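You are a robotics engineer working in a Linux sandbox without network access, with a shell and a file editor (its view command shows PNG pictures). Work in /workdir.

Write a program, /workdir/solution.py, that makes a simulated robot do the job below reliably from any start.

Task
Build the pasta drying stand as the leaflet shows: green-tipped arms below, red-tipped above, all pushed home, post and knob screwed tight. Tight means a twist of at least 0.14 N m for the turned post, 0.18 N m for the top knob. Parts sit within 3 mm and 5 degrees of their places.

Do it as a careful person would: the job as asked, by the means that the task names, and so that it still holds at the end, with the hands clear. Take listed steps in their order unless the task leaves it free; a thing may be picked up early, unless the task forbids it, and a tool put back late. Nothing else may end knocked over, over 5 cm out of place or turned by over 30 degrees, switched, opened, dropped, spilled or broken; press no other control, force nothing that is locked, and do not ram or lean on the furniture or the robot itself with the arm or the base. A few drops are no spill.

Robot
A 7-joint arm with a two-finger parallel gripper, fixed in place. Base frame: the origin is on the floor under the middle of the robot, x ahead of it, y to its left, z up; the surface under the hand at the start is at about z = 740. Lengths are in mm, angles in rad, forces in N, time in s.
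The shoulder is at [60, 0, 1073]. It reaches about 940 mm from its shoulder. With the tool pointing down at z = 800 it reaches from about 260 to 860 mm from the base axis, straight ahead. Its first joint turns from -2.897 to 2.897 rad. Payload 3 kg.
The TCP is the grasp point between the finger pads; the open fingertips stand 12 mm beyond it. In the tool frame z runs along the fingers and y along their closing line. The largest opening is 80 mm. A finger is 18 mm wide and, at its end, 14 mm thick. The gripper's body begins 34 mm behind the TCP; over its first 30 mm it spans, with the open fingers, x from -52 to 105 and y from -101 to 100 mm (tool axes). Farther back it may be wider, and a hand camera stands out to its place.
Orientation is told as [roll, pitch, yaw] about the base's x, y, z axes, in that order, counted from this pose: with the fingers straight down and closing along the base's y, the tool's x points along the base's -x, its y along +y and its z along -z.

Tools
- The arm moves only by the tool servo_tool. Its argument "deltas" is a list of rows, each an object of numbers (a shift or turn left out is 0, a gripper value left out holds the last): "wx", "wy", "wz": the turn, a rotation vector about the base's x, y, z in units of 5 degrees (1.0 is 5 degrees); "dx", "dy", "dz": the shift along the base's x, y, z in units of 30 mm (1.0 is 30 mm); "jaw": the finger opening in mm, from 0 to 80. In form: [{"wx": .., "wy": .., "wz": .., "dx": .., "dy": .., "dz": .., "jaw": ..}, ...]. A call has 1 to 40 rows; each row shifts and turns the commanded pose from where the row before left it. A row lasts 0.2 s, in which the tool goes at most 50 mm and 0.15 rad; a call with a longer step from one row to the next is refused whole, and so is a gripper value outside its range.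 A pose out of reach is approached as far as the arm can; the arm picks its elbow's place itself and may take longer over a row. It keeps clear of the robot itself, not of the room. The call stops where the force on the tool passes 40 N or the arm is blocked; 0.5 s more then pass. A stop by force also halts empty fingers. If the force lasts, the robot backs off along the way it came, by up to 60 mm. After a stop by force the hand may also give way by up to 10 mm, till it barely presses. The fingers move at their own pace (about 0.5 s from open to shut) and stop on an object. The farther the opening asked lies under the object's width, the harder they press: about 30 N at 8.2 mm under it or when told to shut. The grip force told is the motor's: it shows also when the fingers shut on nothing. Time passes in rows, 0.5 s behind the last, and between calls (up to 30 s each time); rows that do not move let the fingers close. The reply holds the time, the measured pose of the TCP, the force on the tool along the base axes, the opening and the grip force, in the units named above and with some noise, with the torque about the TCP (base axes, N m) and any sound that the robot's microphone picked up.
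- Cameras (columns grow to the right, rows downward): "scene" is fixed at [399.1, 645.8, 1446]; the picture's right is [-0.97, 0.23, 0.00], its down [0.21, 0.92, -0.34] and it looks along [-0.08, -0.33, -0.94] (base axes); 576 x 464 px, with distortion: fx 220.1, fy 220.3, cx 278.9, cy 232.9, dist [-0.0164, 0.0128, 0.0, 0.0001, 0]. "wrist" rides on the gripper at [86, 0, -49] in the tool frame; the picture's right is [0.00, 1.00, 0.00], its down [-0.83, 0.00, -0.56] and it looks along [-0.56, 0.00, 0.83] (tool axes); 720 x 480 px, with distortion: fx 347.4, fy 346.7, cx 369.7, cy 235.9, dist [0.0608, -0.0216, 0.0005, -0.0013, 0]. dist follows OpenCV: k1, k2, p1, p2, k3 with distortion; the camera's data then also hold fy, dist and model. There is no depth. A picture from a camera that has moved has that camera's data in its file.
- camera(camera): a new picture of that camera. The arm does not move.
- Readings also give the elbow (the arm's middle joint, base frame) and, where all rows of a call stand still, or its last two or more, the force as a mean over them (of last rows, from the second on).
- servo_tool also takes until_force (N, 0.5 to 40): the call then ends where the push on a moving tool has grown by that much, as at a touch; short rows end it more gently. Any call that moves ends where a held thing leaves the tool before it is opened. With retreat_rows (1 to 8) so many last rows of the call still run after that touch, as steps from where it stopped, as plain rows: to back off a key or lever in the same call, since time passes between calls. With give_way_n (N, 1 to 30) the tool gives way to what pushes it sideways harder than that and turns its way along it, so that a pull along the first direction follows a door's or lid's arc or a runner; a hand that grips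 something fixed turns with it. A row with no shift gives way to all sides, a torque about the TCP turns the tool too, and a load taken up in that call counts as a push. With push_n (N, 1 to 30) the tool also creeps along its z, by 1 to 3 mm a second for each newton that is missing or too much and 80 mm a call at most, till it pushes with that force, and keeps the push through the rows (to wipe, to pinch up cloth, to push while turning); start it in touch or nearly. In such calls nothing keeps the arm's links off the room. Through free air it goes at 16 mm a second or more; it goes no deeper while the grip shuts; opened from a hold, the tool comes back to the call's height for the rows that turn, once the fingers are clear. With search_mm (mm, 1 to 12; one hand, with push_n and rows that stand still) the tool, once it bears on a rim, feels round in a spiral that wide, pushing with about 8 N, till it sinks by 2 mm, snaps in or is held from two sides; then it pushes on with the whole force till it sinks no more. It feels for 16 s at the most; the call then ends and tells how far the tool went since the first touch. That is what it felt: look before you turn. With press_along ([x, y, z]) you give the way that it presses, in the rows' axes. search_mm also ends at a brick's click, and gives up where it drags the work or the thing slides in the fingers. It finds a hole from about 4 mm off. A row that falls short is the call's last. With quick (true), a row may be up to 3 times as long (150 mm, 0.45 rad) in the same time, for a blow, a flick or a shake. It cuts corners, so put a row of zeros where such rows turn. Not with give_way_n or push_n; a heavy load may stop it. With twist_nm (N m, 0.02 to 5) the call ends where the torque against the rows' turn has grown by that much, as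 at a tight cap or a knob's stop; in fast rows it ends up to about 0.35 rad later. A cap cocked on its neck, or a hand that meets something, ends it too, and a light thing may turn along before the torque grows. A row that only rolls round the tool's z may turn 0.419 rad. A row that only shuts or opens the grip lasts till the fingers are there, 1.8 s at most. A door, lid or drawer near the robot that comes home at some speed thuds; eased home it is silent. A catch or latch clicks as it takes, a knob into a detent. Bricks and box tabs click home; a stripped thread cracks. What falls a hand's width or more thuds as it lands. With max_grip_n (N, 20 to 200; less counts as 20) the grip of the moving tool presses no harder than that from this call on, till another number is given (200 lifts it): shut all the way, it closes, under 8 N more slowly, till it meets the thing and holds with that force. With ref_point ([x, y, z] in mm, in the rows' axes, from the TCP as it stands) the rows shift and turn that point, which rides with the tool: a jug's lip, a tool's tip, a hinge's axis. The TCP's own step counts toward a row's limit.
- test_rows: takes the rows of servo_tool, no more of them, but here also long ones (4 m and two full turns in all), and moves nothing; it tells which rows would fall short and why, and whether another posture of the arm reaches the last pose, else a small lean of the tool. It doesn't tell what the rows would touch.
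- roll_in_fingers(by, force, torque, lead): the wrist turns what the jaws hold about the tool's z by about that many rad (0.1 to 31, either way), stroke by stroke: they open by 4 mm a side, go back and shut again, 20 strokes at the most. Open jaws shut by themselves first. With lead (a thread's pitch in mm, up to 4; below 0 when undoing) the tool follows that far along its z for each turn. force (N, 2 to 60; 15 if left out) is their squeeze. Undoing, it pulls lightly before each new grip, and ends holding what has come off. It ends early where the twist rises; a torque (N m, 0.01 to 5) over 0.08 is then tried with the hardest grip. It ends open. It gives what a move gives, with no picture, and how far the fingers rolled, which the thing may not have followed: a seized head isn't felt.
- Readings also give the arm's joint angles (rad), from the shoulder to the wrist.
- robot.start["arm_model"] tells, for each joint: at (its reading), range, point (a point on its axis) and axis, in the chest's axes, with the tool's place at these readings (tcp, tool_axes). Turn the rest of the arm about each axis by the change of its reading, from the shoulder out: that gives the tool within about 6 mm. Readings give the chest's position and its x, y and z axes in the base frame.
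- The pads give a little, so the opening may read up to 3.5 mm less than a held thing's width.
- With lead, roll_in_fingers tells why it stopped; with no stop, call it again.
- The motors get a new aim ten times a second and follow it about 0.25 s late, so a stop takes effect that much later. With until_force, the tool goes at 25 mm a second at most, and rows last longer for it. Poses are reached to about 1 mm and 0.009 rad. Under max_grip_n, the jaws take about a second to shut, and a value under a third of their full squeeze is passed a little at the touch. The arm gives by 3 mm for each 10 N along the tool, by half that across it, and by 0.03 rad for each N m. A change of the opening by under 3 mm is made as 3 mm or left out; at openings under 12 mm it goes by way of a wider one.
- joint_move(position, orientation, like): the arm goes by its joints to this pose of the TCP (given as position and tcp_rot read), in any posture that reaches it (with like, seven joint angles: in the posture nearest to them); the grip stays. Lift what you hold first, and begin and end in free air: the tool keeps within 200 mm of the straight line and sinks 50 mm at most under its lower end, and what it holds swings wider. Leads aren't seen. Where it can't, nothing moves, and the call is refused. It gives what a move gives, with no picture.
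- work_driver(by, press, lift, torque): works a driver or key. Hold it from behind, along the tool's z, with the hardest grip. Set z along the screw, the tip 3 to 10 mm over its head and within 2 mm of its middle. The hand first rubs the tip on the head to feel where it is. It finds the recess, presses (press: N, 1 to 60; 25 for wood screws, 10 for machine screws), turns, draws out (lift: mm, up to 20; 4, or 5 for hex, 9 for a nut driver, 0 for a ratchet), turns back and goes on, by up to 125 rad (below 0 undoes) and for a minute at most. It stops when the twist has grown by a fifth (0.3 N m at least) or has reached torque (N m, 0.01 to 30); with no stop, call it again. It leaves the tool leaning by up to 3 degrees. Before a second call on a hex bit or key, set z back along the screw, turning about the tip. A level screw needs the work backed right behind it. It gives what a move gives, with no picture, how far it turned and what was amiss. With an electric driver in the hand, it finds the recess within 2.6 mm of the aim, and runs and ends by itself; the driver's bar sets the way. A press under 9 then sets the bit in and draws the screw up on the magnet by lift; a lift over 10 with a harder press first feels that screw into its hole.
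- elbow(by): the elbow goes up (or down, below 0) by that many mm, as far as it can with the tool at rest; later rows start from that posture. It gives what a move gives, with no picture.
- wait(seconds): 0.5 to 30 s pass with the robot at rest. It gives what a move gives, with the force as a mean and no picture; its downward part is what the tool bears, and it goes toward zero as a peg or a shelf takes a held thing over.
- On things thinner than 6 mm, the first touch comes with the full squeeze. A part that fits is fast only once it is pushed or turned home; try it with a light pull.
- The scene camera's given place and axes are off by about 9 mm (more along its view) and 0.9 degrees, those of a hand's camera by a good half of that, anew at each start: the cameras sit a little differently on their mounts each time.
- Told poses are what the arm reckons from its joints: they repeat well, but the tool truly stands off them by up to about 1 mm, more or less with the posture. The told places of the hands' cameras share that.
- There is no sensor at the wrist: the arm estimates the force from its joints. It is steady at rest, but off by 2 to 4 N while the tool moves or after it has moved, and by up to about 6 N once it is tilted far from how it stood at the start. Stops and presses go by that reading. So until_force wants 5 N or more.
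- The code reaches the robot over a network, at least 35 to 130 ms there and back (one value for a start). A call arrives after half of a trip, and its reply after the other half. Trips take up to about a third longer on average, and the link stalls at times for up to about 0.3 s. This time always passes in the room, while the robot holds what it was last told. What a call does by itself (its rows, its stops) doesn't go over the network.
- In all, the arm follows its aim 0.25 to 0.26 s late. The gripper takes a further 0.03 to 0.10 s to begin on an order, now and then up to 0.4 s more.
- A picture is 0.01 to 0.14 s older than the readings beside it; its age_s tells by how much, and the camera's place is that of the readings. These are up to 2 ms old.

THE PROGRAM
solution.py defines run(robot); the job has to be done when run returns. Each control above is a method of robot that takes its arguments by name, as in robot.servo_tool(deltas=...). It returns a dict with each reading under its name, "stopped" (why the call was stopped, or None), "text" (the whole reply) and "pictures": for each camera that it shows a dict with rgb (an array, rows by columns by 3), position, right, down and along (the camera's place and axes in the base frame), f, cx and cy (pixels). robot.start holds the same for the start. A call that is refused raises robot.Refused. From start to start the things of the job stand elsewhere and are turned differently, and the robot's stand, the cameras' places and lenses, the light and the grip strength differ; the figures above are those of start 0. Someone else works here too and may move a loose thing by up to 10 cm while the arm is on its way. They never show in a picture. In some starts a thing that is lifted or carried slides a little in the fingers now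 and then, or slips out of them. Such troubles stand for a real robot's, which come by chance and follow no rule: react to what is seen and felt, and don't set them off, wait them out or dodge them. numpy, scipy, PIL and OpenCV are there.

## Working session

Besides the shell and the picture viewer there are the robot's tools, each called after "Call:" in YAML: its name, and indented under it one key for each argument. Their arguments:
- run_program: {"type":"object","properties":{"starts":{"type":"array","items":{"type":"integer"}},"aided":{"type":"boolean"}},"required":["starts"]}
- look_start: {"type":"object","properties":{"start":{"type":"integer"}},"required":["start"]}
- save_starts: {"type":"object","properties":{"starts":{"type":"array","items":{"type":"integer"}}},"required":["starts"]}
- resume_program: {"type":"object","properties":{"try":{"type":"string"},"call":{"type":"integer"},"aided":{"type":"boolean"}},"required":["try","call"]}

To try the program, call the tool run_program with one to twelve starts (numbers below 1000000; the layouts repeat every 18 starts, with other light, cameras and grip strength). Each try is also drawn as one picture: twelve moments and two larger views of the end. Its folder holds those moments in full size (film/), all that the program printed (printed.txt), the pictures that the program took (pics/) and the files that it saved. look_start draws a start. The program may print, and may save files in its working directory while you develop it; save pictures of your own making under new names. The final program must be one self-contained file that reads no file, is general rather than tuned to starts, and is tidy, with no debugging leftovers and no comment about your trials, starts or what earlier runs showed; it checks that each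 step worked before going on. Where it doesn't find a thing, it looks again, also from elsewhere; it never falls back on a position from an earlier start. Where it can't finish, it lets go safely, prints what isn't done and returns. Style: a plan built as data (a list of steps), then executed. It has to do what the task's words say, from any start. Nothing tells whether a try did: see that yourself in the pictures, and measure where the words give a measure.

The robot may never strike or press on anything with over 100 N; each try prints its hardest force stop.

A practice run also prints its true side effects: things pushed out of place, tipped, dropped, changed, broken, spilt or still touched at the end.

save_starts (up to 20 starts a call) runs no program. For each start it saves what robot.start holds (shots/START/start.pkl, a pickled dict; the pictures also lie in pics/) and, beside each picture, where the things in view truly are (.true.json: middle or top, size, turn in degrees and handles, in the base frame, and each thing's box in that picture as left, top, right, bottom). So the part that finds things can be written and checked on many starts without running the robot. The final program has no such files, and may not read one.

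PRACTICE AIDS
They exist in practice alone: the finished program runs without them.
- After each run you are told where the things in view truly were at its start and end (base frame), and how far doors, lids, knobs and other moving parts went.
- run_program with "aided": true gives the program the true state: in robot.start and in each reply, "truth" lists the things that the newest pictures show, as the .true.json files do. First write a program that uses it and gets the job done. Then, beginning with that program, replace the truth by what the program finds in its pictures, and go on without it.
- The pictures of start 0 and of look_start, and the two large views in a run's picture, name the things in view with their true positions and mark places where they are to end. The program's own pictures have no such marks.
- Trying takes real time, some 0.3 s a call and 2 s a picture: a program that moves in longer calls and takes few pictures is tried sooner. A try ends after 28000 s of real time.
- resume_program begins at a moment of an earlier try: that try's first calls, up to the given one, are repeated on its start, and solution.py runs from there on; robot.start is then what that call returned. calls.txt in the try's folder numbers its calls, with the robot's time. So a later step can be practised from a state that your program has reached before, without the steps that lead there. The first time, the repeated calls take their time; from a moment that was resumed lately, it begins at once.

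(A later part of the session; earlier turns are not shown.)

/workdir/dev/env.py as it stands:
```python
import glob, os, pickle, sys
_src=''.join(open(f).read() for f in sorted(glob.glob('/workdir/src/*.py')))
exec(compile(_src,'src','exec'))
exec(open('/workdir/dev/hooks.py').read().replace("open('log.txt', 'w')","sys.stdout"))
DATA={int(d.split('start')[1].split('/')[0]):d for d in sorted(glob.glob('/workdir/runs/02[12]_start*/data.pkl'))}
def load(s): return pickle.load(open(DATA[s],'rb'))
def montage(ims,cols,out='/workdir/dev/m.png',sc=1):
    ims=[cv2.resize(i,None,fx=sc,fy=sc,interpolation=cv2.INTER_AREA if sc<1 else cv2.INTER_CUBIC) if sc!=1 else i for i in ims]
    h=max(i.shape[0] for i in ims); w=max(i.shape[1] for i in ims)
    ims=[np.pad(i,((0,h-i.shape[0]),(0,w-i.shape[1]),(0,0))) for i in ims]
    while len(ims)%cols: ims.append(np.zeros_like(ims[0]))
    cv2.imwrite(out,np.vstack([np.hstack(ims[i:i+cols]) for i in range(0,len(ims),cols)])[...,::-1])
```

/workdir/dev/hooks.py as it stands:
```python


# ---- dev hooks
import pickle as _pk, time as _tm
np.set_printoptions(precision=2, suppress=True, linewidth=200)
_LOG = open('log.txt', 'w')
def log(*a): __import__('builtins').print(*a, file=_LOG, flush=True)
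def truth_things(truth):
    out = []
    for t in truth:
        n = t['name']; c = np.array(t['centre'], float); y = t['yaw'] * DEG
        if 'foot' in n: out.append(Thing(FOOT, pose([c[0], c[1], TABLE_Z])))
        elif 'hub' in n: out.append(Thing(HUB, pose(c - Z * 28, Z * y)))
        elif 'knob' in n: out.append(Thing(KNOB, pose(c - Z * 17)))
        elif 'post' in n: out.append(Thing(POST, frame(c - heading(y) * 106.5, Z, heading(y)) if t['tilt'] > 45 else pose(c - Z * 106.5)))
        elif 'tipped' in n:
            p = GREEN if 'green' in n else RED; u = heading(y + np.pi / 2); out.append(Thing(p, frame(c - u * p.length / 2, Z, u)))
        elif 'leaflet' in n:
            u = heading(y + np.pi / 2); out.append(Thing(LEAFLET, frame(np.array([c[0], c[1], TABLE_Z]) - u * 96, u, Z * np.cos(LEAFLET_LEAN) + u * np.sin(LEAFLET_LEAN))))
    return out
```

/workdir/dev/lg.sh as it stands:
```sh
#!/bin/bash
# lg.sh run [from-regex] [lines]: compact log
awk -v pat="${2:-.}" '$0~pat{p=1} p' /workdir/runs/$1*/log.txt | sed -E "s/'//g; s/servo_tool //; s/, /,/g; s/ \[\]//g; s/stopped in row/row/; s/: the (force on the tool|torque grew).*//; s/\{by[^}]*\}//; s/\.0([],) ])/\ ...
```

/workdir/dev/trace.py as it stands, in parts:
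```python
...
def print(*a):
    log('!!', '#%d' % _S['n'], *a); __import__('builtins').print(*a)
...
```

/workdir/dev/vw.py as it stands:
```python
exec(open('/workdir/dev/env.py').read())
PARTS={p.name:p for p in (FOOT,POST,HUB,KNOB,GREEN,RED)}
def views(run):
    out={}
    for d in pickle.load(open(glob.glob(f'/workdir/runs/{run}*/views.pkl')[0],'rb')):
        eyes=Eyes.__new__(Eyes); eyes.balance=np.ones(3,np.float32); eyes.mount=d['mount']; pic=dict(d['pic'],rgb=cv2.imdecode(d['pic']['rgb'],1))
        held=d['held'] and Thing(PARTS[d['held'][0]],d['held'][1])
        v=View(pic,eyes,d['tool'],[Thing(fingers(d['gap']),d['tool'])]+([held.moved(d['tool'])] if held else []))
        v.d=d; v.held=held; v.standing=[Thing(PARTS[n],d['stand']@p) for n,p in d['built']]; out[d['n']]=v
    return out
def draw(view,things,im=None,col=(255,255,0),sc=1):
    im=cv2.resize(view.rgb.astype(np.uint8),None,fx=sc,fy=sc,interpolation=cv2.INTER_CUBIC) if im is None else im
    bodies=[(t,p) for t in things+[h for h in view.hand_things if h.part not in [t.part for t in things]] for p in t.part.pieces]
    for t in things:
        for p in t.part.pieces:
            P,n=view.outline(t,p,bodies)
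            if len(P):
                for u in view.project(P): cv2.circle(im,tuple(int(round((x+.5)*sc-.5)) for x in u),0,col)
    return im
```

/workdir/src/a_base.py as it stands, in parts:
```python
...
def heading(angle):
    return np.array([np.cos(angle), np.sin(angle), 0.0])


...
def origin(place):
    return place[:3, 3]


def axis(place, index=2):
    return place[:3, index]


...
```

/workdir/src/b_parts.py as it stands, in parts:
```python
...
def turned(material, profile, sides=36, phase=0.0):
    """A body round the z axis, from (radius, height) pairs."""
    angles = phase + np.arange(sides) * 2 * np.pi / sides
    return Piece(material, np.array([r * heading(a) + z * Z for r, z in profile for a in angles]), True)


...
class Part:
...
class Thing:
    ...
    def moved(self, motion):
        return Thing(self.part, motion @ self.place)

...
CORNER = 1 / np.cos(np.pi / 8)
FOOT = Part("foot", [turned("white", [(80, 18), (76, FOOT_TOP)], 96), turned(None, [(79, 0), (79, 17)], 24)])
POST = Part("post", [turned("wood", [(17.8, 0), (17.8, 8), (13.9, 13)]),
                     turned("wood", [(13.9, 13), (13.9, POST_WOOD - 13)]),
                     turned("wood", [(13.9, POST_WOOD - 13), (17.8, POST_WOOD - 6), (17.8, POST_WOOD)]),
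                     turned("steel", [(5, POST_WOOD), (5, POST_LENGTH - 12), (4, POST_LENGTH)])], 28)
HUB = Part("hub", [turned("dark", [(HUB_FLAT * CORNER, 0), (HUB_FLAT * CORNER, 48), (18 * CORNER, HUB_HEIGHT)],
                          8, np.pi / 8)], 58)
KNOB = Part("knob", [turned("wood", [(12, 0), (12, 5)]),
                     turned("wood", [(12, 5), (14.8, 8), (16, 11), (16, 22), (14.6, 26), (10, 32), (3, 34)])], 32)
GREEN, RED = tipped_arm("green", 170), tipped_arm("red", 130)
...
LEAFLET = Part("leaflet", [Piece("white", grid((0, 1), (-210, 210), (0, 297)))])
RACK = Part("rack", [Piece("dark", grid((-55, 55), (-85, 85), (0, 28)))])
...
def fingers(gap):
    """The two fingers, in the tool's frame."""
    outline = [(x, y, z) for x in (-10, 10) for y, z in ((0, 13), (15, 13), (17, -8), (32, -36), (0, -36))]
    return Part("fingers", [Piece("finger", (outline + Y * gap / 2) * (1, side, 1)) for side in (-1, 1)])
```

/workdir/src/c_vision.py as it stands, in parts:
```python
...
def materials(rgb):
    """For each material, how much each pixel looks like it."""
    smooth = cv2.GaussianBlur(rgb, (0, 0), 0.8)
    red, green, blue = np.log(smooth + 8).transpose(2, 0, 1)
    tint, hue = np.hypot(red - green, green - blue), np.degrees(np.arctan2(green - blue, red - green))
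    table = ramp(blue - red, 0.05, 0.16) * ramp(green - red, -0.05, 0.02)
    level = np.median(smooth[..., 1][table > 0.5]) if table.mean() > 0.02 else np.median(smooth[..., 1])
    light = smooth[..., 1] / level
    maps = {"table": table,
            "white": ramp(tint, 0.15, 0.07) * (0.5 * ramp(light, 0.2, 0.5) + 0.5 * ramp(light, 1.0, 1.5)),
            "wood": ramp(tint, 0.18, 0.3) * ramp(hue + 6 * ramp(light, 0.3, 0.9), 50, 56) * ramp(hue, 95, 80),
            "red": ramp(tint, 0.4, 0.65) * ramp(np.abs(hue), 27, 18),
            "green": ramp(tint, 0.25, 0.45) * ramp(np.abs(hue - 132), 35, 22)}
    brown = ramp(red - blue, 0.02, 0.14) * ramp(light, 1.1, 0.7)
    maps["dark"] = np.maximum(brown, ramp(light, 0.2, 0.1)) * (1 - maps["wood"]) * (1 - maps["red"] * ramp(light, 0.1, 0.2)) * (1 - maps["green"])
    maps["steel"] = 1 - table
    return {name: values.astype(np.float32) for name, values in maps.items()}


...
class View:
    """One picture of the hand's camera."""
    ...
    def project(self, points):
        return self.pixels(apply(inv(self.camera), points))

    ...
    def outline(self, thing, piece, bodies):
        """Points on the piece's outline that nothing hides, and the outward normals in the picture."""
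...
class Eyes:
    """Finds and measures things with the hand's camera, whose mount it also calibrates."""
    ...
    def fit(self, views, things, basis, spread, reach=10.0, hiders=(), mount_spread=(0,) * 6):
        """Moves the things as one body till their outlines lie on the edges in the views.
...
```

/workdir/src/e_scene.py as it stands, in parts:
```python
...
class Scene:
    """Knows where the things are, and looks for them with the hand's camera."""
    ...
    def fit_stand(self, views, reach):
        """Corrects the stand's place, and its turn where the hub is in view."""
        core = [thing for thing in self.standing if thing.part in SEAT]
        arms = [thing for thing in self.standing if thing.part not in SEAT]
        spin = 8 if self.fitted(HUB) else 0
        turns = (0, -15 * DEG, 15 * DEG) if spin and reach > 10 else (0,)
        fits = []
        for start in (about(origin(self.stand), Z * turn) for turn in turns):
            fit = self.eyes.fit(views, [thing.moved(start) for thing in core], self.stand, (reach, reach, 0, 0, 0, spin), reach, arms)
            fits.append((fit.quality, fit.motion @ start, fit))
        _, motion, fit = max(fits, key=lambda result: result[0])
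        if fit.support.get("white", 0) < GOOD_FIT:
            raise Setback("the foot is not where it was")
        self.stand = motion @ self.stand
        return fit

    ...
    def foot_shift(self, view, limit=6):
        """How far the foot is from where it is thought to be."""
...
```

View /workdir/dev/m.png

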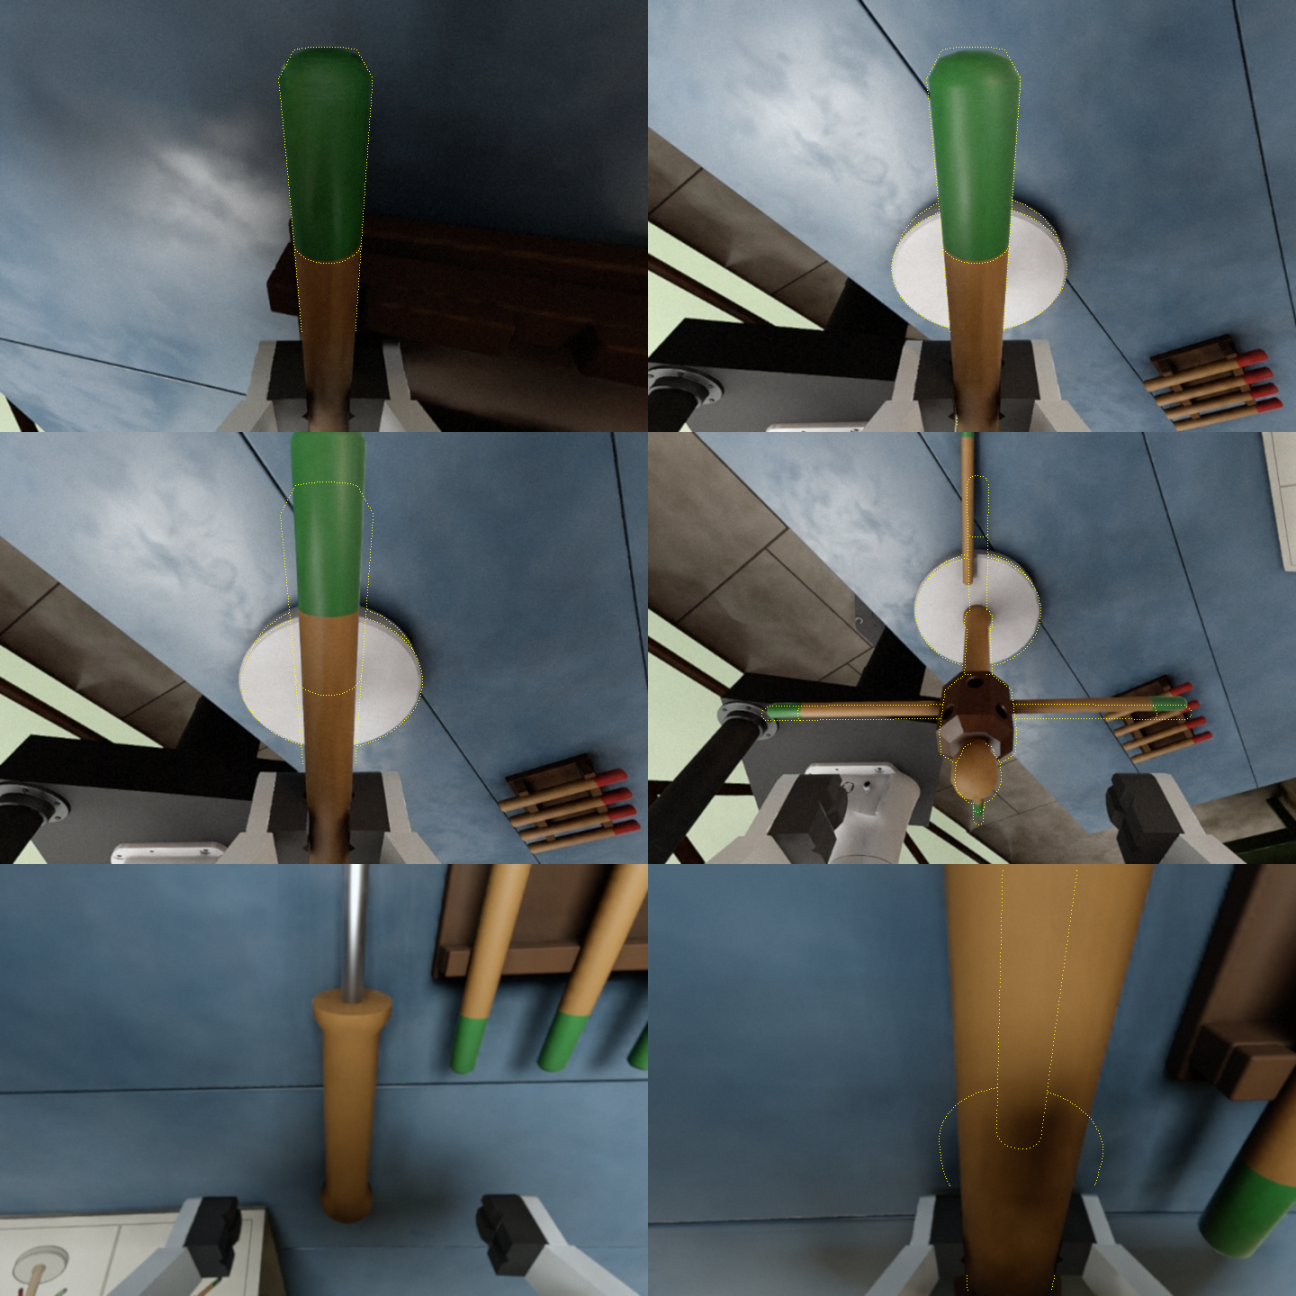

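```bash
cd /workdir && W=170 dev/lg.sh 027_start3 '== push green-tipped arm 1' 100 | grep -v locate; echo; for s in 3 7; do W=170 dev/lg.sh 027_start$s '.' 200 | grep -B200 '== make room' | grep -E 'hold|inspect|twist|roll|==' ; done
```

```text
== push green 1 home #260 t 651.1
 hold #273 {wood:0.94,green:0.97} end [-86.4,0,0.2] seen [-85.8,-0.6,-2] pitch -1 err [0.6,-0.1,0.5] yaw 0.1 tilt 90.9/90 gap 10.9
 hold #280 {wood:0.84,green:0.98} end [-86.4,0,0.2] seen [-85.9,-0.5,-0.9] pitch -0.7 err [0.8,-0.4,0] yaw -0.3 tilt 90.6/90 gap 10.9
 foot #280 {white:0.94} shift [-0,-0.4] err [0.6,-0.9,0] tilt 0.0/0 F [0.1,0.2,1.4]
 foot #285 {white:0.94} shift [0.1,0.4] err [-0.3,-0.6,0] tilt 0.0/0 F [0.7,-4.3,1.6]
 arm_gap 12.5
 stand 1 {white:0.98,dark:0.81,wood:0.88} [235,551.9] err [0,-1.1,0] yaw 0.5 tilt 0.0/0
 gauge #292 {wood:0.96,green:0.98} gap -0.5 err [-0.3,-0.7,-0] yaw -0.3 tilt 90.0/90 true gap -0.0
== push green 2 home #292 t 702.2
 hold #305 {wood:0.86,green:0.98} end [-86.2,0,0.8] seen [-85.9,-0.2,-0.1] pitch -0.5 err [-0.5,-0.7,0.3] yaw 0.1 tilt 90.4/90 gap 10.9
 hold #312 {wood:0.83,green:0.98} end [-86.2,0,0.8] seen [-86,-0.5,-1.2] pitch -1.2 err [-0.3,-0.4,0.8] yaw -0.5 tilt 91.1/90 gap 10.9
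 foot #312 {white:0.81} shift [0.2,0.5] err [0.2,-0.6,0] tilt 0.0/0 F [0.3,0.6,0.3]
 foot #317 {white:0.78} shift [-0.4,-0.3] err [-0.2,-0.9,0] tilt 0.0/0 F [-1.9,0.7,0.4]
 arm_gap 9.9
 stand 1 {white:0.62,dark:0.92,wood:0.9} [234.7,552.6] err [-0.3,-0.4,0] yaw 2.5 tilt 0.0/0
 gauge #324 {wood:0.96,green:1.0} gap -0.7 err [-0.8,-0.4,-0.7] yaw 0.1 tilt 91.1/91 true gap -0.2
== push green 3 home #324 t 750.1
 hold #332 {wood:0.91,green:0.97} end [-85.8,0,-0.2] seen [-85.4,-0.4,-1.4] pitch -0.5 err [0.1,0.1,0] yaw 0.1 tilt 90.5/90 gap 10.9
 hold #339 {wood:0.89,green:0.98} end [-85.8,0,-0.2] seen [-85.4,-0.4,-0.9] pitch -0.4 err [0.2,-0.5,0.6] yaw 0.5 tilt 90.3/90 gap 10.9
 foot #339 {white:0.97} shift [0.5,-0.5] err [0.2,-0.9,0] tilt 0.0/0 F [-0.2,-0.3,1.8]
 foot #348 {white:0.96} shift [0.4,-1] err [0.6,-0.9,0] tilt 0.0/0 F [-1.1,2.6,-0.2]
 arm_gap 11.1
 stand 1 {white:0.97,dark:0.93,wood:0.92} [235.6,551.2] err [0.6,-0.8,0] yaw -1.5 tilt 0.0/0
 gauge #355 {wood:0.96,green:0.98} gap -0.4 err [0.3,-0.5,0.9] yaw 0.1 tilt 90.7/91 true gap -0.6
== push green 4 home #355 t 799.1
 hold #367 {wood:0.79,green:0.94} end [-85.6,-0,0.2] seen [-85.6,-0.8,-3] pitch -1.4 err [-0,-0.2,1] yaw 0.3 tilt 91.4/90 gap 10.9
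 hold #375 {wood:0.85,green:0.95} end [-85.6,-0.8,-3] seen [-85.6,-0.5,-1.4] pitch 0.7 err [-0.1,-0.3,0.7] yaw 0.6 tilt 89.5/89 gap 10.9
 foot #375 {white:0.61} shift [-0.4,-0] err [0.2,-0.9,0] tilt 0.0/0 F [-0.8,1.2,1.4]
 foot #384 {white:0.62} shift [-0.1,-0.3] err [0.1,-1.1,0] tilt 0.0/0 F [-1,0.5,2]
 arm_gap 11.0
 stand 1 {white:0.72,dark:0.92,wood:0.89} [235.9,550.5] err [-0.1,-1.5,0] yaw -0.5 tilt 0.0/0
 gauge #391 {wood:0.94,green:1.0} gap -0 err [0.4,-1.2,-1.2] yaw -0.2 tilt 90.8/91 true gap -0.2
== push red 1 home #391 t 854.7
 hold #403 {red:0.95,wood:0.77} end [-82.2,0,0.2] seen [-80.8,-0.3,1.8] pitch 0.8 err [0.7,0.3,-0.5] yaw 0.3 tilt 89.1/90 gap 10.9
 hold #410 {red:0.98,wood:0.56} end [-82.2,0,0.2] seen [-81.4,-0.3,0.8] pitch 0.1 err [-0.4,-0.6,-0.5] yaw -0.2 tilt 90.1/90 gap 10.9
 foot #410 {white:0.96} shift [0.2,0.4] err [0.1,-1.1,0] tilt 0.0/0 F [-0.8,0.4,1.1]
 foot #419 {white:0.98} shift [-0.1,-0.3] err [-0,-1.3,0] tilt 0.0/0 F [-0.8,1.4,0.4]
 arm_gap 11.5
 stand 1 {white:0.94,dark:0.94,wood:0.87} [235.9,550.6] err [0.9,-1.4,0] yaw -2 tilt 0.0/0
 gauge #426 {red:1.0} gap 0.2 err [0.6,-0.4,-0.1] yaw 0.2 tilt 91.9/92 true gap -0.6
== push red 2 home #426 t 911.1
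 hold #439 {red:0.96,wood:0.9} end [-81.8,0,0.1] seen [-80,-0.3,2] pitch 1 err [0.8,0.7,-0.7] yaw -0 tilt 89.0/90 gap 10.9
 hold #446 {red:0.98,wood:0.8} end [-81.8,0,0.1] seen [-80.5,-0.3,1.2] pitch 0.4 err [-0.1,-1.4,-1.2] yaw 0.3 tilt 89.5/90 gap 10.9
 foot #446 {white:0.98} shift [-0.6,-0.1] err [0.3,-1.5,0] tilt 0.0/0 F [-0.2,0.7,0.7]
 foot #454 {white:0.47} shift [-3.7,-5] err [-3.5,-6.6,0] tilt 0.0/0 F [-0.6,0.1,0.6]
 arm_gap 3.4
 stand 1 {white:0.91,dark:0.86,wood:0.82} [235.5,551.1] err [0.5,-0.9,0] yaw -0.6 tilt 0.0/0
 gauge #460 {red:0.99,wood:0.78} gap 6.2 err [-0.3,-0.2,-0.4] yaw 0.3 tilt 93.0/93 true gap 6.3
 stand 1 {white:0.97,dark:0.89,wood:0.84} [235.7,551.3] err [0.7,-0.7,0] yaw -0.9 tilt 0.0/0
 gauge #473 {red:1.0} gap -0.7 err [0.1,-0.5,-0.5] yaw 0.7 tilt 91.3/92 true gap -0.9
== push red 3 home #473 t 985.6
 hold #480 {red:0.93,wood:0.76} end [-82.1,0,0] seen [-80.9,-0.3,1.5] pitch 0.8 err [0.3,0.7,-0.8] yaw 0 tilt 89.3/90 gap 10.9
 hold #487 {red:0.95,wood:0.57} end [-82.1,0,0] seen [-81.4,-0.3,0.9] pitch 0.3 err [0.3,0.1,-0.6] yaw 0.5 tilt 89.6/90 gap 10.9
 foot #487 {white:0.5} shift [-3.5,-4.3] err [-2.7,-5,0] tilt 0.0/0 F [0.8,0.5,0.2]
 foot #491 {white:0.56} shift [0.1,0.5] err [-2.7,-4.5,0] tilt 0.0/0 F [-0.2,1.5,0.5]
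 arm_gap 10.0
 stand 1 {white:0.51,dark:0.54,wood:0.91} [235.6,550.4] err [-0.4,-1.6,0] yaw 3.5 tilt 0.0/0
 gauge #498 {red:0.96,wood:0.57} gap 2.8 err [0.2,-0.3,-0.4] yaw -0.8 tilt 92.1/92 true gap 1.3
 stand 1 {white:0.59,dark:0.59,wood:0.79} [235.8,550.1] err [-0.2,-0.9,0] yaw 3.4 tilt 0.0/0
 gauge #516 {red:0.99,wood:0.89} gap 0.8 err [0.4,-0.4,0.5] yaw 0.2 tilt 91.3/92 true gap -0.1
== push red 4 home #516 t 1055.1
 hold #529 {red:0.93,wood:0.82} end [-82,-0,-0.3] seen [-80.9,-0.4,1.2] pitch 0.7 err [0.7,1.1,-0.7] yaw 0.3 tilt 89.2/90 gap 10.9
 hold #537 {red:1,wood:0.4} end [-82,-0,-0.3] seen [-81.4,-0.3,0.5] pitch 0.2 err [0.4,-0.5,-1] yaw -0.3 tilt 89.5/90 gap 10.9
 foot #537 {white:0.88} shift [-0.1,0.1] err [-0.3,-0.8,0] tilt 0.0/0 F [0.3,0.5,1.4]
 foot #541 {white:0.86} shift [0.1,-0.1] err [-0.2,-0.9,0] tilt 0.0/0 F [-0.1,-1,0.3]
 arm_gap 10.1
 stand 1 {white:0.91,dark:0.85,wood:0.96} [235.9,550.6] err [-0.1,-1.4,0] yaw 3.1 tilt 0.0/0
 gauge #548 {red:1.0} gap -0.7 err [-0,-0.4,-0.6] yaw 0 tilt 92.3/92 true gap -0.3
== check that all the arms are still home #548 t 1102.4
 stand 1 {white:0.96,dark:0.85,wood:0.91} [236.3,550.6] err [0.3,-1.4,0] yaw 0.9 tilt 0.0/0
 gauge #551 {wood:0.97,green:0.99} gap -0.3 err [0,-0.6,0.8] yaw -0.5 tilt 90.1/91 true gap 0.6
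 stand 1 {white:0.6,dark:0.91,wood:0.95} [236,550.8] err [-0,-1.2,0] yaw 2.6 tilt 0.0/0
 gauge #554 {wood:0.97,green:1.0} gap -0.5 err [0.2,-0.9,-0.3] yaw 0.4 tilt 92.2/92 true gap -0.8
 stand 1 {white:0.94,dark:0.91,wood:0.94} [236.5,550.5] err [0.5,-1.5,0] yaw -2.1 tilt 0.0/0
 gauge #557 {wood:0.97,green:1.0} gap -0.2 err [0.2,-0.6,0.9] yaw 0.4 tilt 91.4/92 true gap -0.4
 stand 1 {white:0.77,dark:0.94,wood:0.95} [236.2,550] err [0.2,-2,0] yaw -0.3 tilt 0.0/0
 gauge #560 {wood:0.94,green:1.0} gap 0.1 err [0,-1,-0.1] yaw -1.2 tilt 92.1/92 true gap -1.0
 stand 1 {white:0.94,dark:0.89,wood:0.92} [236.6,550.3] err [0.6,-1.7,0] yaw -2 tilt 0.0/0
 gauge #564 {red:0.98,wood:0.76} gap 0.5 err [-0.3,-0.7,-0] yaw 0.2 tilt 91.8/92 true gap -0.8
 stand 1 {white:0.93,dark:0.86,wood:0.74} [236.2,550.7] err [0.2,-1.3,0] yaw -0.8 tilt 0.0/0
 gauge #567 {red:0.98,wood:0.89} gap -0.4 err [0.1,-1,0.2] yaw 0.4 tilt 91.6/92 true gap -0.3
 stand 1 {white:0.53,dark:0.66,wood:0.94} [236.2,550.6] err [0.2,-1.4,0] yaw 1.3 tilt 0.0/0
 gauge #570 {red:0.98} gap 0.6 err [0.5,-0.3,0.2] yaw 0.5 tilt 91.6/92 true gap -0.6
 stand 1 {white:0.91,dark:0.85,wood:0.96} [235.9,550.5] err [-0.1,-1.5,0] yaw 3.3 tilt 0.0/0
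 gauge #573 {red:1.0} gap -0.2 err [0.5,-0.7,0.1] yaw 0 tilt 91.7/92 true gap -0.3
!! #574 The stand is built.
end 1148.7 cpu 41

== find the parts #0 t 0.0
== stand the post on the foots stud #21 t 26.2
 hold #58 {steel:0.79,wood:0.83} end [-99.8,-0,-0.5] seen [-99.9,-0.3,-1] pitch -0.5 err [-0.2,-0.8,-0.5] yaw 90 tilt 90.4/90 gap 27.0
 hold #65 {steel:0.98,wood:0.83} end [-99.8,-0,-0.5] seen [-99.9,-0.3,-0.9] pitch -0.5 err [1.3,-1,1.9] tilt 0.3/0 gap 27.0
 inspect  [(foot,-33),( hub,169),(post,-64),(knob,55)]
== screw the post down by its pin #79 t 118.8
 #87 roll_in_fingers  p [235.5,553.1,952.8] F [-1.1,0.1,0.2] T [0.13,-0.04,-0.11] gap 17.9 [rolled:10.001] 
 #88 roll_in_fingers  p [235.4,553,950.1] F [0.7,0.3,0.4] T [0.12,0.11,-0.14] gap 17.9 [rolled:10.001] 
 #89 roll_in_fingers  p [234.9,552.9,948.9] F [-0.1,1.9,0.2] T [-0.17,0.05,-0.02] gap 17.9 [rolled:4.887] the twist at the wrist rose to the torqu
 inspect  [(foot,-34),( hub,169),(post,-44),(knob,55)]
== tighten the post #97 t 258.1
 #110 {twist_nm:0.22} p [235.7,551.8,862.5] F [6,1.2,3] T [0.14,0.3,-0.06] gap 27.3 row 5
 #115 {twist_nm:0.22} p [235.9,551,861.7] F [4.4,-3.6,4.6] T [0.1,0.5,0.3] gap 27 row 3
 #120 {twist_nm:0.22} p [237.1,552.1,861.5] F [5.8,1.3,2.6] T [0.22,0.42,-0.02] gap 27 row 3
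 inspect  [(foot,-33),( hub,169),(post,-63),(knob,55)]
== slide the hub onto the pin #131 t 301.2
 hold #141 {dark:1.0} end [0.2,-0,37.6] seen [0.1,-0.5,38.5] pitch 0.2 err [-0.2,-0.2,-1] yaw 0.2 tilt 0.4/0 gap 57.7
 hold #147 {dark:0.92} end [0.2,-0,37.6] seen [0,-0.5,38.5] pitch 0.1 err [0.6,0.1,-1.5] yaw 0.1 tilt 0.2/0 gap 57.7
 inspect [3.8,4.1,4.2] [(foot,-33),( hub,-168),(post,-63),(knob,55)]
== set the knob on the pin #166 t 347.8
 x seen_hold #173 {wood:0.29}
 inspect [4.8,4.6,4.4] [(foot,-33),( hub,-168),(post,-63),(knob,72)]
 hold #190 {wood:0.8} end [-0.1,-0,20.2] seen [0.9,-0.5,19.8] pitch -1 err [1.9,-0.6,0.1] tilt 1.0/0 gap 30.9
 inspect [3.9,3.7,4.2] [(foot,-33),( hub,-168),(post,-63),(knob,86)]
== screw the knob down #209 t 405.0
 #219 roll_in_fingers  p [235.1,552,990] F [0.5,1.4,0.4] T [-0.03,0.14,0.04] gap 47.8 [rolled:10.001] 
 #220 roll_in_fingers  p [234.7,552.3,987.5] F [0.6,-0.1,0.5] T [0.05,0.12,-0.1] gap 47.8 [rolled:10.001] 
 #221 roll_in_fingers  p [235.1,552,985.7] F [0.8,0.6,1.5] T [0.09,0.18,0.02] gap 47.8 [rolled:10.001] 
 #222 roll_in_fingers  p [235,552,984.4] F [0.3,1.2,0.8] T [-0.16,0.15,-0.01] gap 48.1 [rolled:7.505] the twist at the wrist rose to the torqu
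 inspect [4,4.2,4.1] [(foot,-33),( hub,-161),(post,-55),(knob,80)]
== tighten the knob #230 t 610.4
 #240 {twist_nm:0.22} p [236,552.1,982.6] F [1,1.1,1.4] T [-0.11,0.12,0.01] gap 31.2 row 2
 #245 {twist_nm:0.22} p [236,551.8,982.3] F [-0.6,0.3,0.2] T [0.06,-0.13,-0.13] gap 31.2 row 7
 #250 {twist_nm:0.22} p [235.9,551.7,982.1] F [0.5,1.6,0.7] T [0.01,0.14,-0.02] gap 30.9 row 2
 inspect [3.9,3.7,4] [(foot,-33),( hub,-169),(post,-64),(knob,70)]
== make room round the stand #260 t 651.1
== find the parts #0 t 0.0
== stand the post on the foots stud #19 t 25.9
 hold #31 {wood:0.95,steel:0.71} end [-100.3,0,-0.3] seen [-98.8,0.9,-7.7] pitch -3.5 err [0.3,1.1,0.9] yaw 86.9 tilt 93.3/90 gap 27.0
 hold #38 {wood:0.86,steel:0.92} end [-98.8,0.9,-7.7] seen [-99.3,0.2,-1.6] pitch 2.7 err [0.6,-1.6,2.2] tilt 2.5/3 gap 26.9
 inspect  [(foot,-61),( hub,21),(post,110),(knob,157)]
== screw the post down by its pin #57 t 78.1
 #67 roll_in_fingers  p [213.9,411.5,951.7] F [-1.1,0.6,0.6] T [-0.12,-0.18,0.13] gap 17.9 [rolled:10.001] 
 #68 roll_in_fingers  p [213.6,411.3,949.9] F [0.1,0.8,0.3] T [-0.11,-0.16,0.2] gap 17.9 [rolled:10.001] 
 #69 roll_in_fingers  p [214.1,407.9,947.8] F [0.2,-0.8,0.4] T [0.2,-0.18,0.12] gap 17.4 [rolled:5.62] the twist at the wrist rose to the torqu
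 inspect  [(foot,-69),( hub,21),(post,118),(knob,157)]
== tighten the post #77 t 212.5
 #88 {twist_nm:0.22} p [209.6,404.6,862.2] F [-2.1,-3.1,-0.2] T [0.19,0.05,-0.11] gap 26.9 row 3
 #93 {twist_nm:0.22} p [210.1,404.7,861.9] F [-0.3,-3,-0.6] T [0.15,-0.15,0] gap 27 row 4
 #98 {twist_nm:0.22} p [209.1,404.5,861.4] F [-1.9,-3.8,-0.2] T [0.17,-0.05,-0.12] gap 27 row 2
 inspect  [(foot,-68),( hub,21),(post,104),(knob,157)]
== slide the hub onto the pin #108 t 251.0
 hold #120 {dark:0.95} end [-0.1,-0,38] seen [-0.3,-0.2,39.1] pitch -0 err [0.2,0.7,-0.9] yaw -0.6 tilt 0.2/0 gap 57.8
 hold #126 {dark:0.9} end [-0.1,-0,38] seen [-0.3,-0.1,39] pitch -0.3 err [0.1,-0.4,-1.4] yaw -0.3 tilt 0.4/0 gap 57.8
 inspect [3.9,3.8,4] [(foot,-68),( hub,10),(post,104),(knob,157)]
== set the knob on the pin #140 t 294.2
 x seen_hold #149 {wood:0.21}
 inspect [4.3,4.3,4] [(foot,-68),( hub,10),(post,104),(knob,127)]
 hold #166 {wood:0.91} end [-0.1,0,20] seen [-0.2,-0.1,21.3] pitch 0.3 err [-0.2,0.3,-1.2] tilt 0.6/0 gap 31.0
 inspect [4,3.6,4.1] [(foot,-68),( hub,10),(post,104),(knob,148)]
== screw the knob down #185 t 354.9
 #193 roll_in_fingers  p [208.8,404.2,989] F [-0.8,0.1,0.2] T [0.1,-0.27,0.07] gap 47.8 [rolled:10.001] 
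 #194 roll_in_fingers  p [208.8,404.3,987.1] F [-0.7,0.1,0.9] T [0.03,-0.21,-0.17] gap 47.8 [rolled:10.001] 
 #195 roll_in_fingers  p [208.7,404,984.6] F [-1.2,0.7,0.9] T [-0.13,-0.27,-0.05] gap 47.8 [rolled:10.001] 
 #196 roll_in_fingers  p [209,403.7,983.3] F [-2.2,0.2,0.1] T [0.13,-0.29,-0.04] gap 47.8 [rolled:7.749] the twist at the wrist rose to the torqu
 inspect [3.9,3.7,4] [(foot,-68),( hub,13),(post,108),(knob,139)]
== tighten the knob #204 t 549.9
 #217 {twist_nm:0.22} p [208.8,404.2,982.6] F [-0.9,-0.4,0.7] T [-0.07,0.01,-0.08] gap 31.2 row 2
 #222 {twist_nm:0.22} p [209.1,404.2,982.6] F [-1.2,-0.4,1.9] T [-0.07,-0.28,-0.08] gap 31 row 2
 #227 {twist_nm:0.22} p [208.2,404.5,982.6] F [-0.4,-0.3,0.6] T [0.14,-0.1,-0.08] gap 31 row 2
 inspect [3.7,3.6,3.8] [(foot,-69),( hub,10),(post,105),(knob,136)]
== make room round the stand #237 t 588.8
```

```bash
cd /workdir && cat > dev/x.py <<'E'
exec(open('/workdir/dev/vw.py').read())
V=views('027_start3'); ims=[]
for n in (454,487,498,173):
    v=V[n]; im=draw(v,([v.held.moved(v.tool)] if v.held else [])+v.standing)
    m=np.dstack([v.maps['wood'],v.maps['white'],v.maps['table']])*255
    ims+=[im[40:440,140:600],m.astype(np.uint8)[40:440,140:600]]
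montage(ims,4,sc=0.85)
E
python3 dev/x.py
```

```text
(no output)
```

View /workdir/dev/m.png

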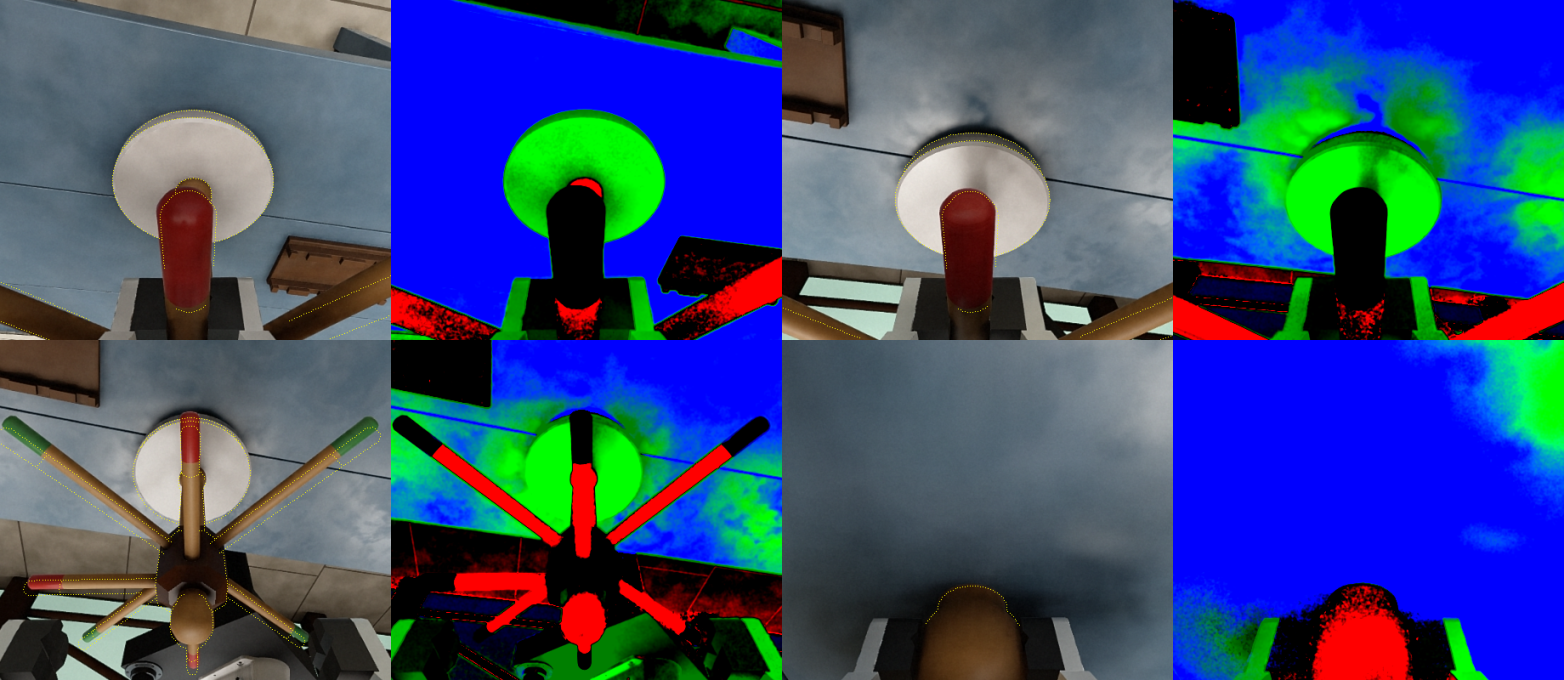

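```bash
cd /workdir && cat > dev/t_foot.py <<'E'
# foot fits on recorded views from perturbed guesses
exec(open('/workdir/dev/vw.py').read())
from multiprocessing import Pool
def work(run):
    rng=np.random.default_rng(0); out=[]
    log_=open(glob.glob(f'/workdir/runs/{run}*/log.txt')[0]).read()
    ns=sorted({int(n) for n in re.findall(r'(?:foot|gauge) #(\d+)',log_)})
    V=views(run)
    for n in ns:
        v=V[n]; t=[t for t in v.d['truth'] if 'foot' in t['name']]
        if not t or axis(v.tool)[2]>-.7: continue
        sc=Scene.__new__(Scene); sc.eyes=v.eyes; sc.built=[Thing(PARTS[a],p) for a,p in v.d['built']]
        for d in (0,4,10):
            true=np.array([*t[0]['centre'][:2],740.]); st=v.d['stand'].copy(); st[:3,3]=true+heading(rng.uniform(0,6.3))*d; sc.stand=st
            q=[None]; fit=v.eyes.fit
            def spy(*a,**k):
                f=fit(*a,**k); q[0]=max(q[0] or 0,f.quality); return f
            v.eyes.fit=spy
            try: e=norm(origin(st)+sc.foot_shift(v,limit=50)-true)
            except Setback: e=99
            del v.eyes.fit
            out.append((run,n,d,round(e,1),round(float(q[0]),2)))
    return out
runs=sys.argv[1:]
R=sum(Pool(4).map(work,runs),[])
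print(len(R),'median q',np.median([r[4] for r in R]),'p5 q',np.percentile([r[4] for r in R],5),'median e',np.median([r[3] for r in R]))
print([r for r in R if r[3]>2.5 or r[4]<0.55])
E
nproc; python3 dev/t_foot.py 027_start3 027_start7 027_start2
```

```text
2
174 median q 0.91 p5 q 0.51 median e 1.0
[('027_start3', 454, 0, np.float64(7.4), 0.47), ('027_start3', 454, 4, np.float64(7.4), 0.47), ('027_start3', 454, 10, np.float64(7.5), 0.46), ('027_start3', 473, 0, np.float64(4.5), 0.67), ('027_start3', 473, 4, np.float64(4.6), 0.65), ('027_start3', 473, 10, np.float64(4.9), 0.64), ('027_start3', 487, 0, np.float64(5.7), 0.5), ('027_start3', 487, 4, np.float64(5.7), 0.5), ('027_start3', 487, 10, np.float64(5.7), 0.49), ('027_start3', 491, 0, np.float64(5.3), 0.57), ('027_start3', 491, 4, np.float64(5.3), 0.58), ('027_start3', 491, 10, np.float64(5.3), 0.57), ('027_start3', 498, 0, np.float64(4.1), 0.53), ('027_start3', 498, 4, np.float64(4.1), 0.52), ('027_start3', 498, 10, np.float64(4.2), 0.49), ('027_start3', 516, 0, np.float64(4.1), 0.51), ('027_start3', 516, 4, np.float64(4.1), 0.51), ('027_start3', 516, 10, np.float64(4.1), 0.49), ('027_start3', 567, 0, np.float64(4.6), 0.64), ('027_start3', 567, 4, np.float64(4.6), 0.63), ('027_start3', 570, 0, np.float64(0.8), 0.52), ('027_start3', 570, 4, np.float64(0.9), 0.52), ('027_start3', 570, 10, np.float64(3.4), 0.53)]
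```

```bash
cd /workdir && python3 - <<'E'
import re
p='src/c_vision.py'; s=open(p).read()
s=s.replace('''    maps["steel"] = 1 - table
''','''    maps["steel"] = 1 - table
    maps["bright"] = 0.4 * maps["white"] + 0.8 * np.log(np.maximum(light, 0.8))
''')
open(p,'w').write(s)
p='src/b_parts.py'; s=open(p).read()
s=s.replace('FOOT = Part("foot", [turned("white"','FOOT = Part("foot", [turned("bright"')
open(p,'w').write(s)
p='src/e_scene.py'; s=open(p).read()
s=s.replace('fit.support.get("white", 0)','fit.support.get("bright", 0)')
open(p,'w').write(s)
E
sed -i 's/round(e,1)/round(float(e),1)/' dev/t_foot.py; python3 dev/t_foot.py 027_start3 027_start7 027_start2
```

```text
Still running in the background as job /tmp/bash_jobs.1000/7a22fdeae1ee (pid 4556).
```

```bash
cd /workdir; cat /tmp/bash_jobs.1000/7a22fdeae1ee/{stdout,stderr,rc} 2>&1 | tail; ps aux | grep t_foot | head; uptime
```

```text
cat: /tmp/bash_jobs.1000/7a22fdeae1ee/rc: No such file or directory
agent     4698  0.0  0.0   4320  2680 ?        S    18:24   0:00 grep t_foot
 18:24:12 up  4:30,  0 users,  load average: 0.00, 0.00, 0.00
```

```bash
cd /workdir && kill -- -$(cat /tmp/bash_jobs.1000/7a22fdeae1ee/pid); cat > dev/vw.py <<'E'
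exec(open('/workdir/dev/env.py').read())
PARTS={p.name:p for p in (FOOT,POST,HUB,KNOB,GREEN,RED,LEAFLET,RACK)}
class views:
    def __init__(s,run): s.D={d['n']:d for d in pickle.load(open(glob.glob(f'/workdir/runs/{run}*/views.pkl')[0],'rb'))}; s.log=open(glob.glob(f'/workdir/runs/{run}*/log.txt')[0]).read()
    def __iter__(s): return iter(s.D)
    def tagged(s,tag): return sorted({int(n) for n in re.findall(r'(?:%s) #(\d+)'%tag,s.log)}&set(s.D))
    def __getitem__(s,n):
        d=s.D[n]
        eyes=Eyes.__new__(Eyes); eyes.balance=d.get('balance',np.ones(3,np.float32)); eyes.mount=d['mount']; pic=dict(d['pic'],rgb=cv2.imdecode(d['pic']['rgb'],1))
        held=d['held'] and Thing(PARTS[d['held'][0]],d['held'][1])
        v=View(pic,eyes,d['tool'],[Thing(fingers(d['gap']),d['tool'])]+([held.moved(d['tool'])] if held else []))
        v.d=d; v.held=held; v.standing=[Thing(PARTS[n],d['stand']@p) for n,p in d['built']]; return v
def scene_of(v):
    sc=Scene.__new__(Scene); sc.eyes=v.eyes; sc.built=[Thing(PARTS[a],p) for a,p in v.d['built']]; sc.stand=v.d['stand'].copy(); return sc
def draw(view,things,im=None,col=(255,255,0),sc=1):
    im=cv2.resize(view.rgb.astype(np.uint8),None,fx=sc,fy=sc,interpolation=cv2.INTER_CUBIC) if im is None else im
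    bodies=[(t,p) for t in things+[h for h in view.hand_things if h.part not in [t.part for t in things]] for p in t.part.pieces]
    for t in things:
        for p in t.part.pieces:
            P,n=view.outline(t,p,bodies)
            if len(P):
                for u in view.project(P): cv2.circle(im,tuple(int(round((x+.5)*sc-.5)) for x in u),0,col)
    return im
E
cat > dev/t_foot.py <<'E'
# foot fits on recorded views from perturbed guesses
exec(open('/workdir/dev/vw.py').read())
R=[]
for run in sys.argv[1:]:
    rng=np.random.default_rng(0); V=views(run)
    for n in V.tagged('foot|gauge'):
        v=V[n]; t=[t for t in v.d['truth'] if 'foot' in t['name']]
        if not t or axis(v.tool)[2]>-.7: continue
        sc=scene_of(v)
        for d in (0,4,10):
            true=np.array([*t[0]['centre'][:2],740.]); sc.stand[:3,3]=true+heading(rng.uniform(0,6.3))*d
            q=[None]; fit=v.eyes.fit
            def spy(*a,**k):
                f=fit(*a,**k); q[0]=max(q[0] or 0,f.quality); return f
            v.eyes.fit=spy
            try: e=norm(origin(sc.stand)+sc.foot_shift(v,limit=50)-true)
            except Setback: e=99
            del v.eyes.fit
            R.append((run[-2:],n,d,round(float(e),1),round(float(q[0]),2)))
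print(len(R),'median q',np.median([r[4] for r in R]),'p5 q',np.percentile([r[4] for r in R],5),'median e',np.median([r[3] for r in R]))
print([r for r in R if r[3]>2.5 or r[4]<0.55][:30])
E
time timeout 300 python3 dev/t_foot.py 027_start3 027_start7 027_start2
```

```text
174 median q 0.96 p5 q 0.71 median e 1.0
[('t3', 491, 0, 5.1, 0.6), ('t3', 491, 4, 5.1, 0.6), ('t3', 491, 10, 5.1, 0.61)]
real	0m6.124s
user	0m6.032s
sys	0m0.150s
```

```bash
cd /workdir && cat > dev/x.py <<'E'
exec(open('/workdir/dev/vw.py').read())
V=views('027_start3'); ims=[]
for n in (487,491):
    v=V[n]; print([(t['name'],t['centre'],t['yaw'],t['tilt']) for t in v.d['truth'] if 'foot' in t['name'] or 'hub' in t['name']])
    t=[t for t in truth_things(v.d['truth']) if t.part is FOOT]
    im=draw(v,t,sc=3)
    ims+=[im[450:1050,750:1450]]
montage(ims,2)
E
python3 dev/x.py
```

```text
[('marble foot', [235.0, 552.0, 758.0], -33.0, 0), ('arm hub', [235.0, 552.0, 935.0], -168.0, 0)]
[('marble foot', [235.0, 552.0, 758.0], -33.0, 0), ('arm hub', [235.0, 552.0, 935.0], -168.0, 0)]
```

View /workdir/dev/m.png

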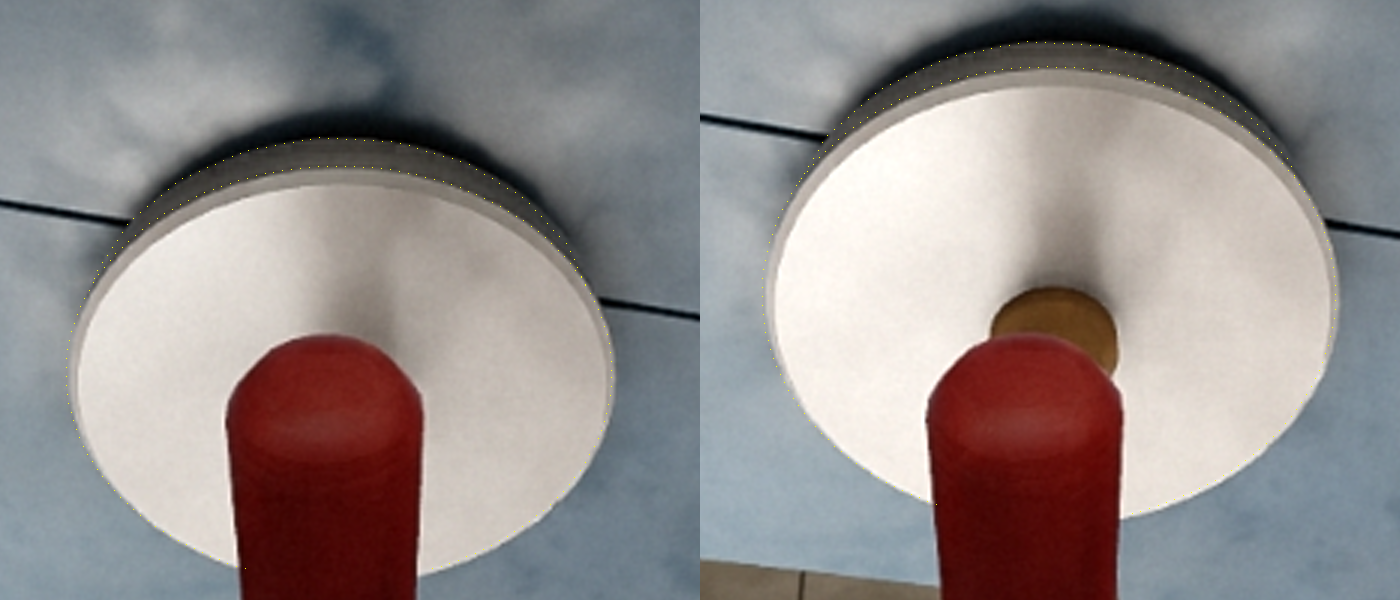

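```bash
cd /workdir && cat > dev/x.py <<'E'
exec(open('/workdir/dev/vw.py').read())
shots,truth=load(0); print(type(shots),len(shots)); s=shots[0] if isinstance(shots,list) else shots; print(type(s), list(s)[:10] if isinstance(s,dict) else [type(x) for x in s])
E
python3 dev/x.py; ls dev; sed -n 1,25p dev/t_hold.py
```

```text
<class 'list'> 14
<class 'dict'> ['tag', 'pic', 'tool', 'gap', 'q']
build.sh
col.py
env.py
gather.py
hooks.py
k1.py
last.sh
lay.png
lay.py
lay2.py
lg.sh
lib0.py
lib1.py
m.png
m2.png
mont.py
sc0.png
sc1.png
t_cal.py
t_dims.py
t_dims2.py
t_find.py
t_foot.py
t_hold.py
t_hole.py
trace.py
vw.py
wr0.png
wr1.png
x.py
exec(open('/workdir/dev/vw.py').read())
V=views('024'); ims=[]
for group in ((32,37,139,145,151,255,261),(284,289),(408,412,509,515,525),(550,554),(638,643,646,652,654)):
    h0=V[group[0]].held
    for n in group:
        v=V[n]; held=h0.moved(v.tool)
        for _ in range(2):
            f=v.eyes.fit([v],[held],v.tool,(6,.7,2,0,3,.5),8); g=f.motion@held.place
            if _==0: out=g; f0=f
        rel=inv(v.tool)@f0.motion@v.tool; sh,tu=difference(np.eye(4),rel)
        print(n,h0.part.name[:5],{k:round(float(x),2) for k,x in f0.support.items()},'shift',sh,'turn',tu/DEG,'end',origin(rel@h0.place))
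        if n in (32,37,151,289,412,554,638,643): ims.append(draw(v,[held.moved(f0.motion)])[:,160:580])
montage(ims,4)
```

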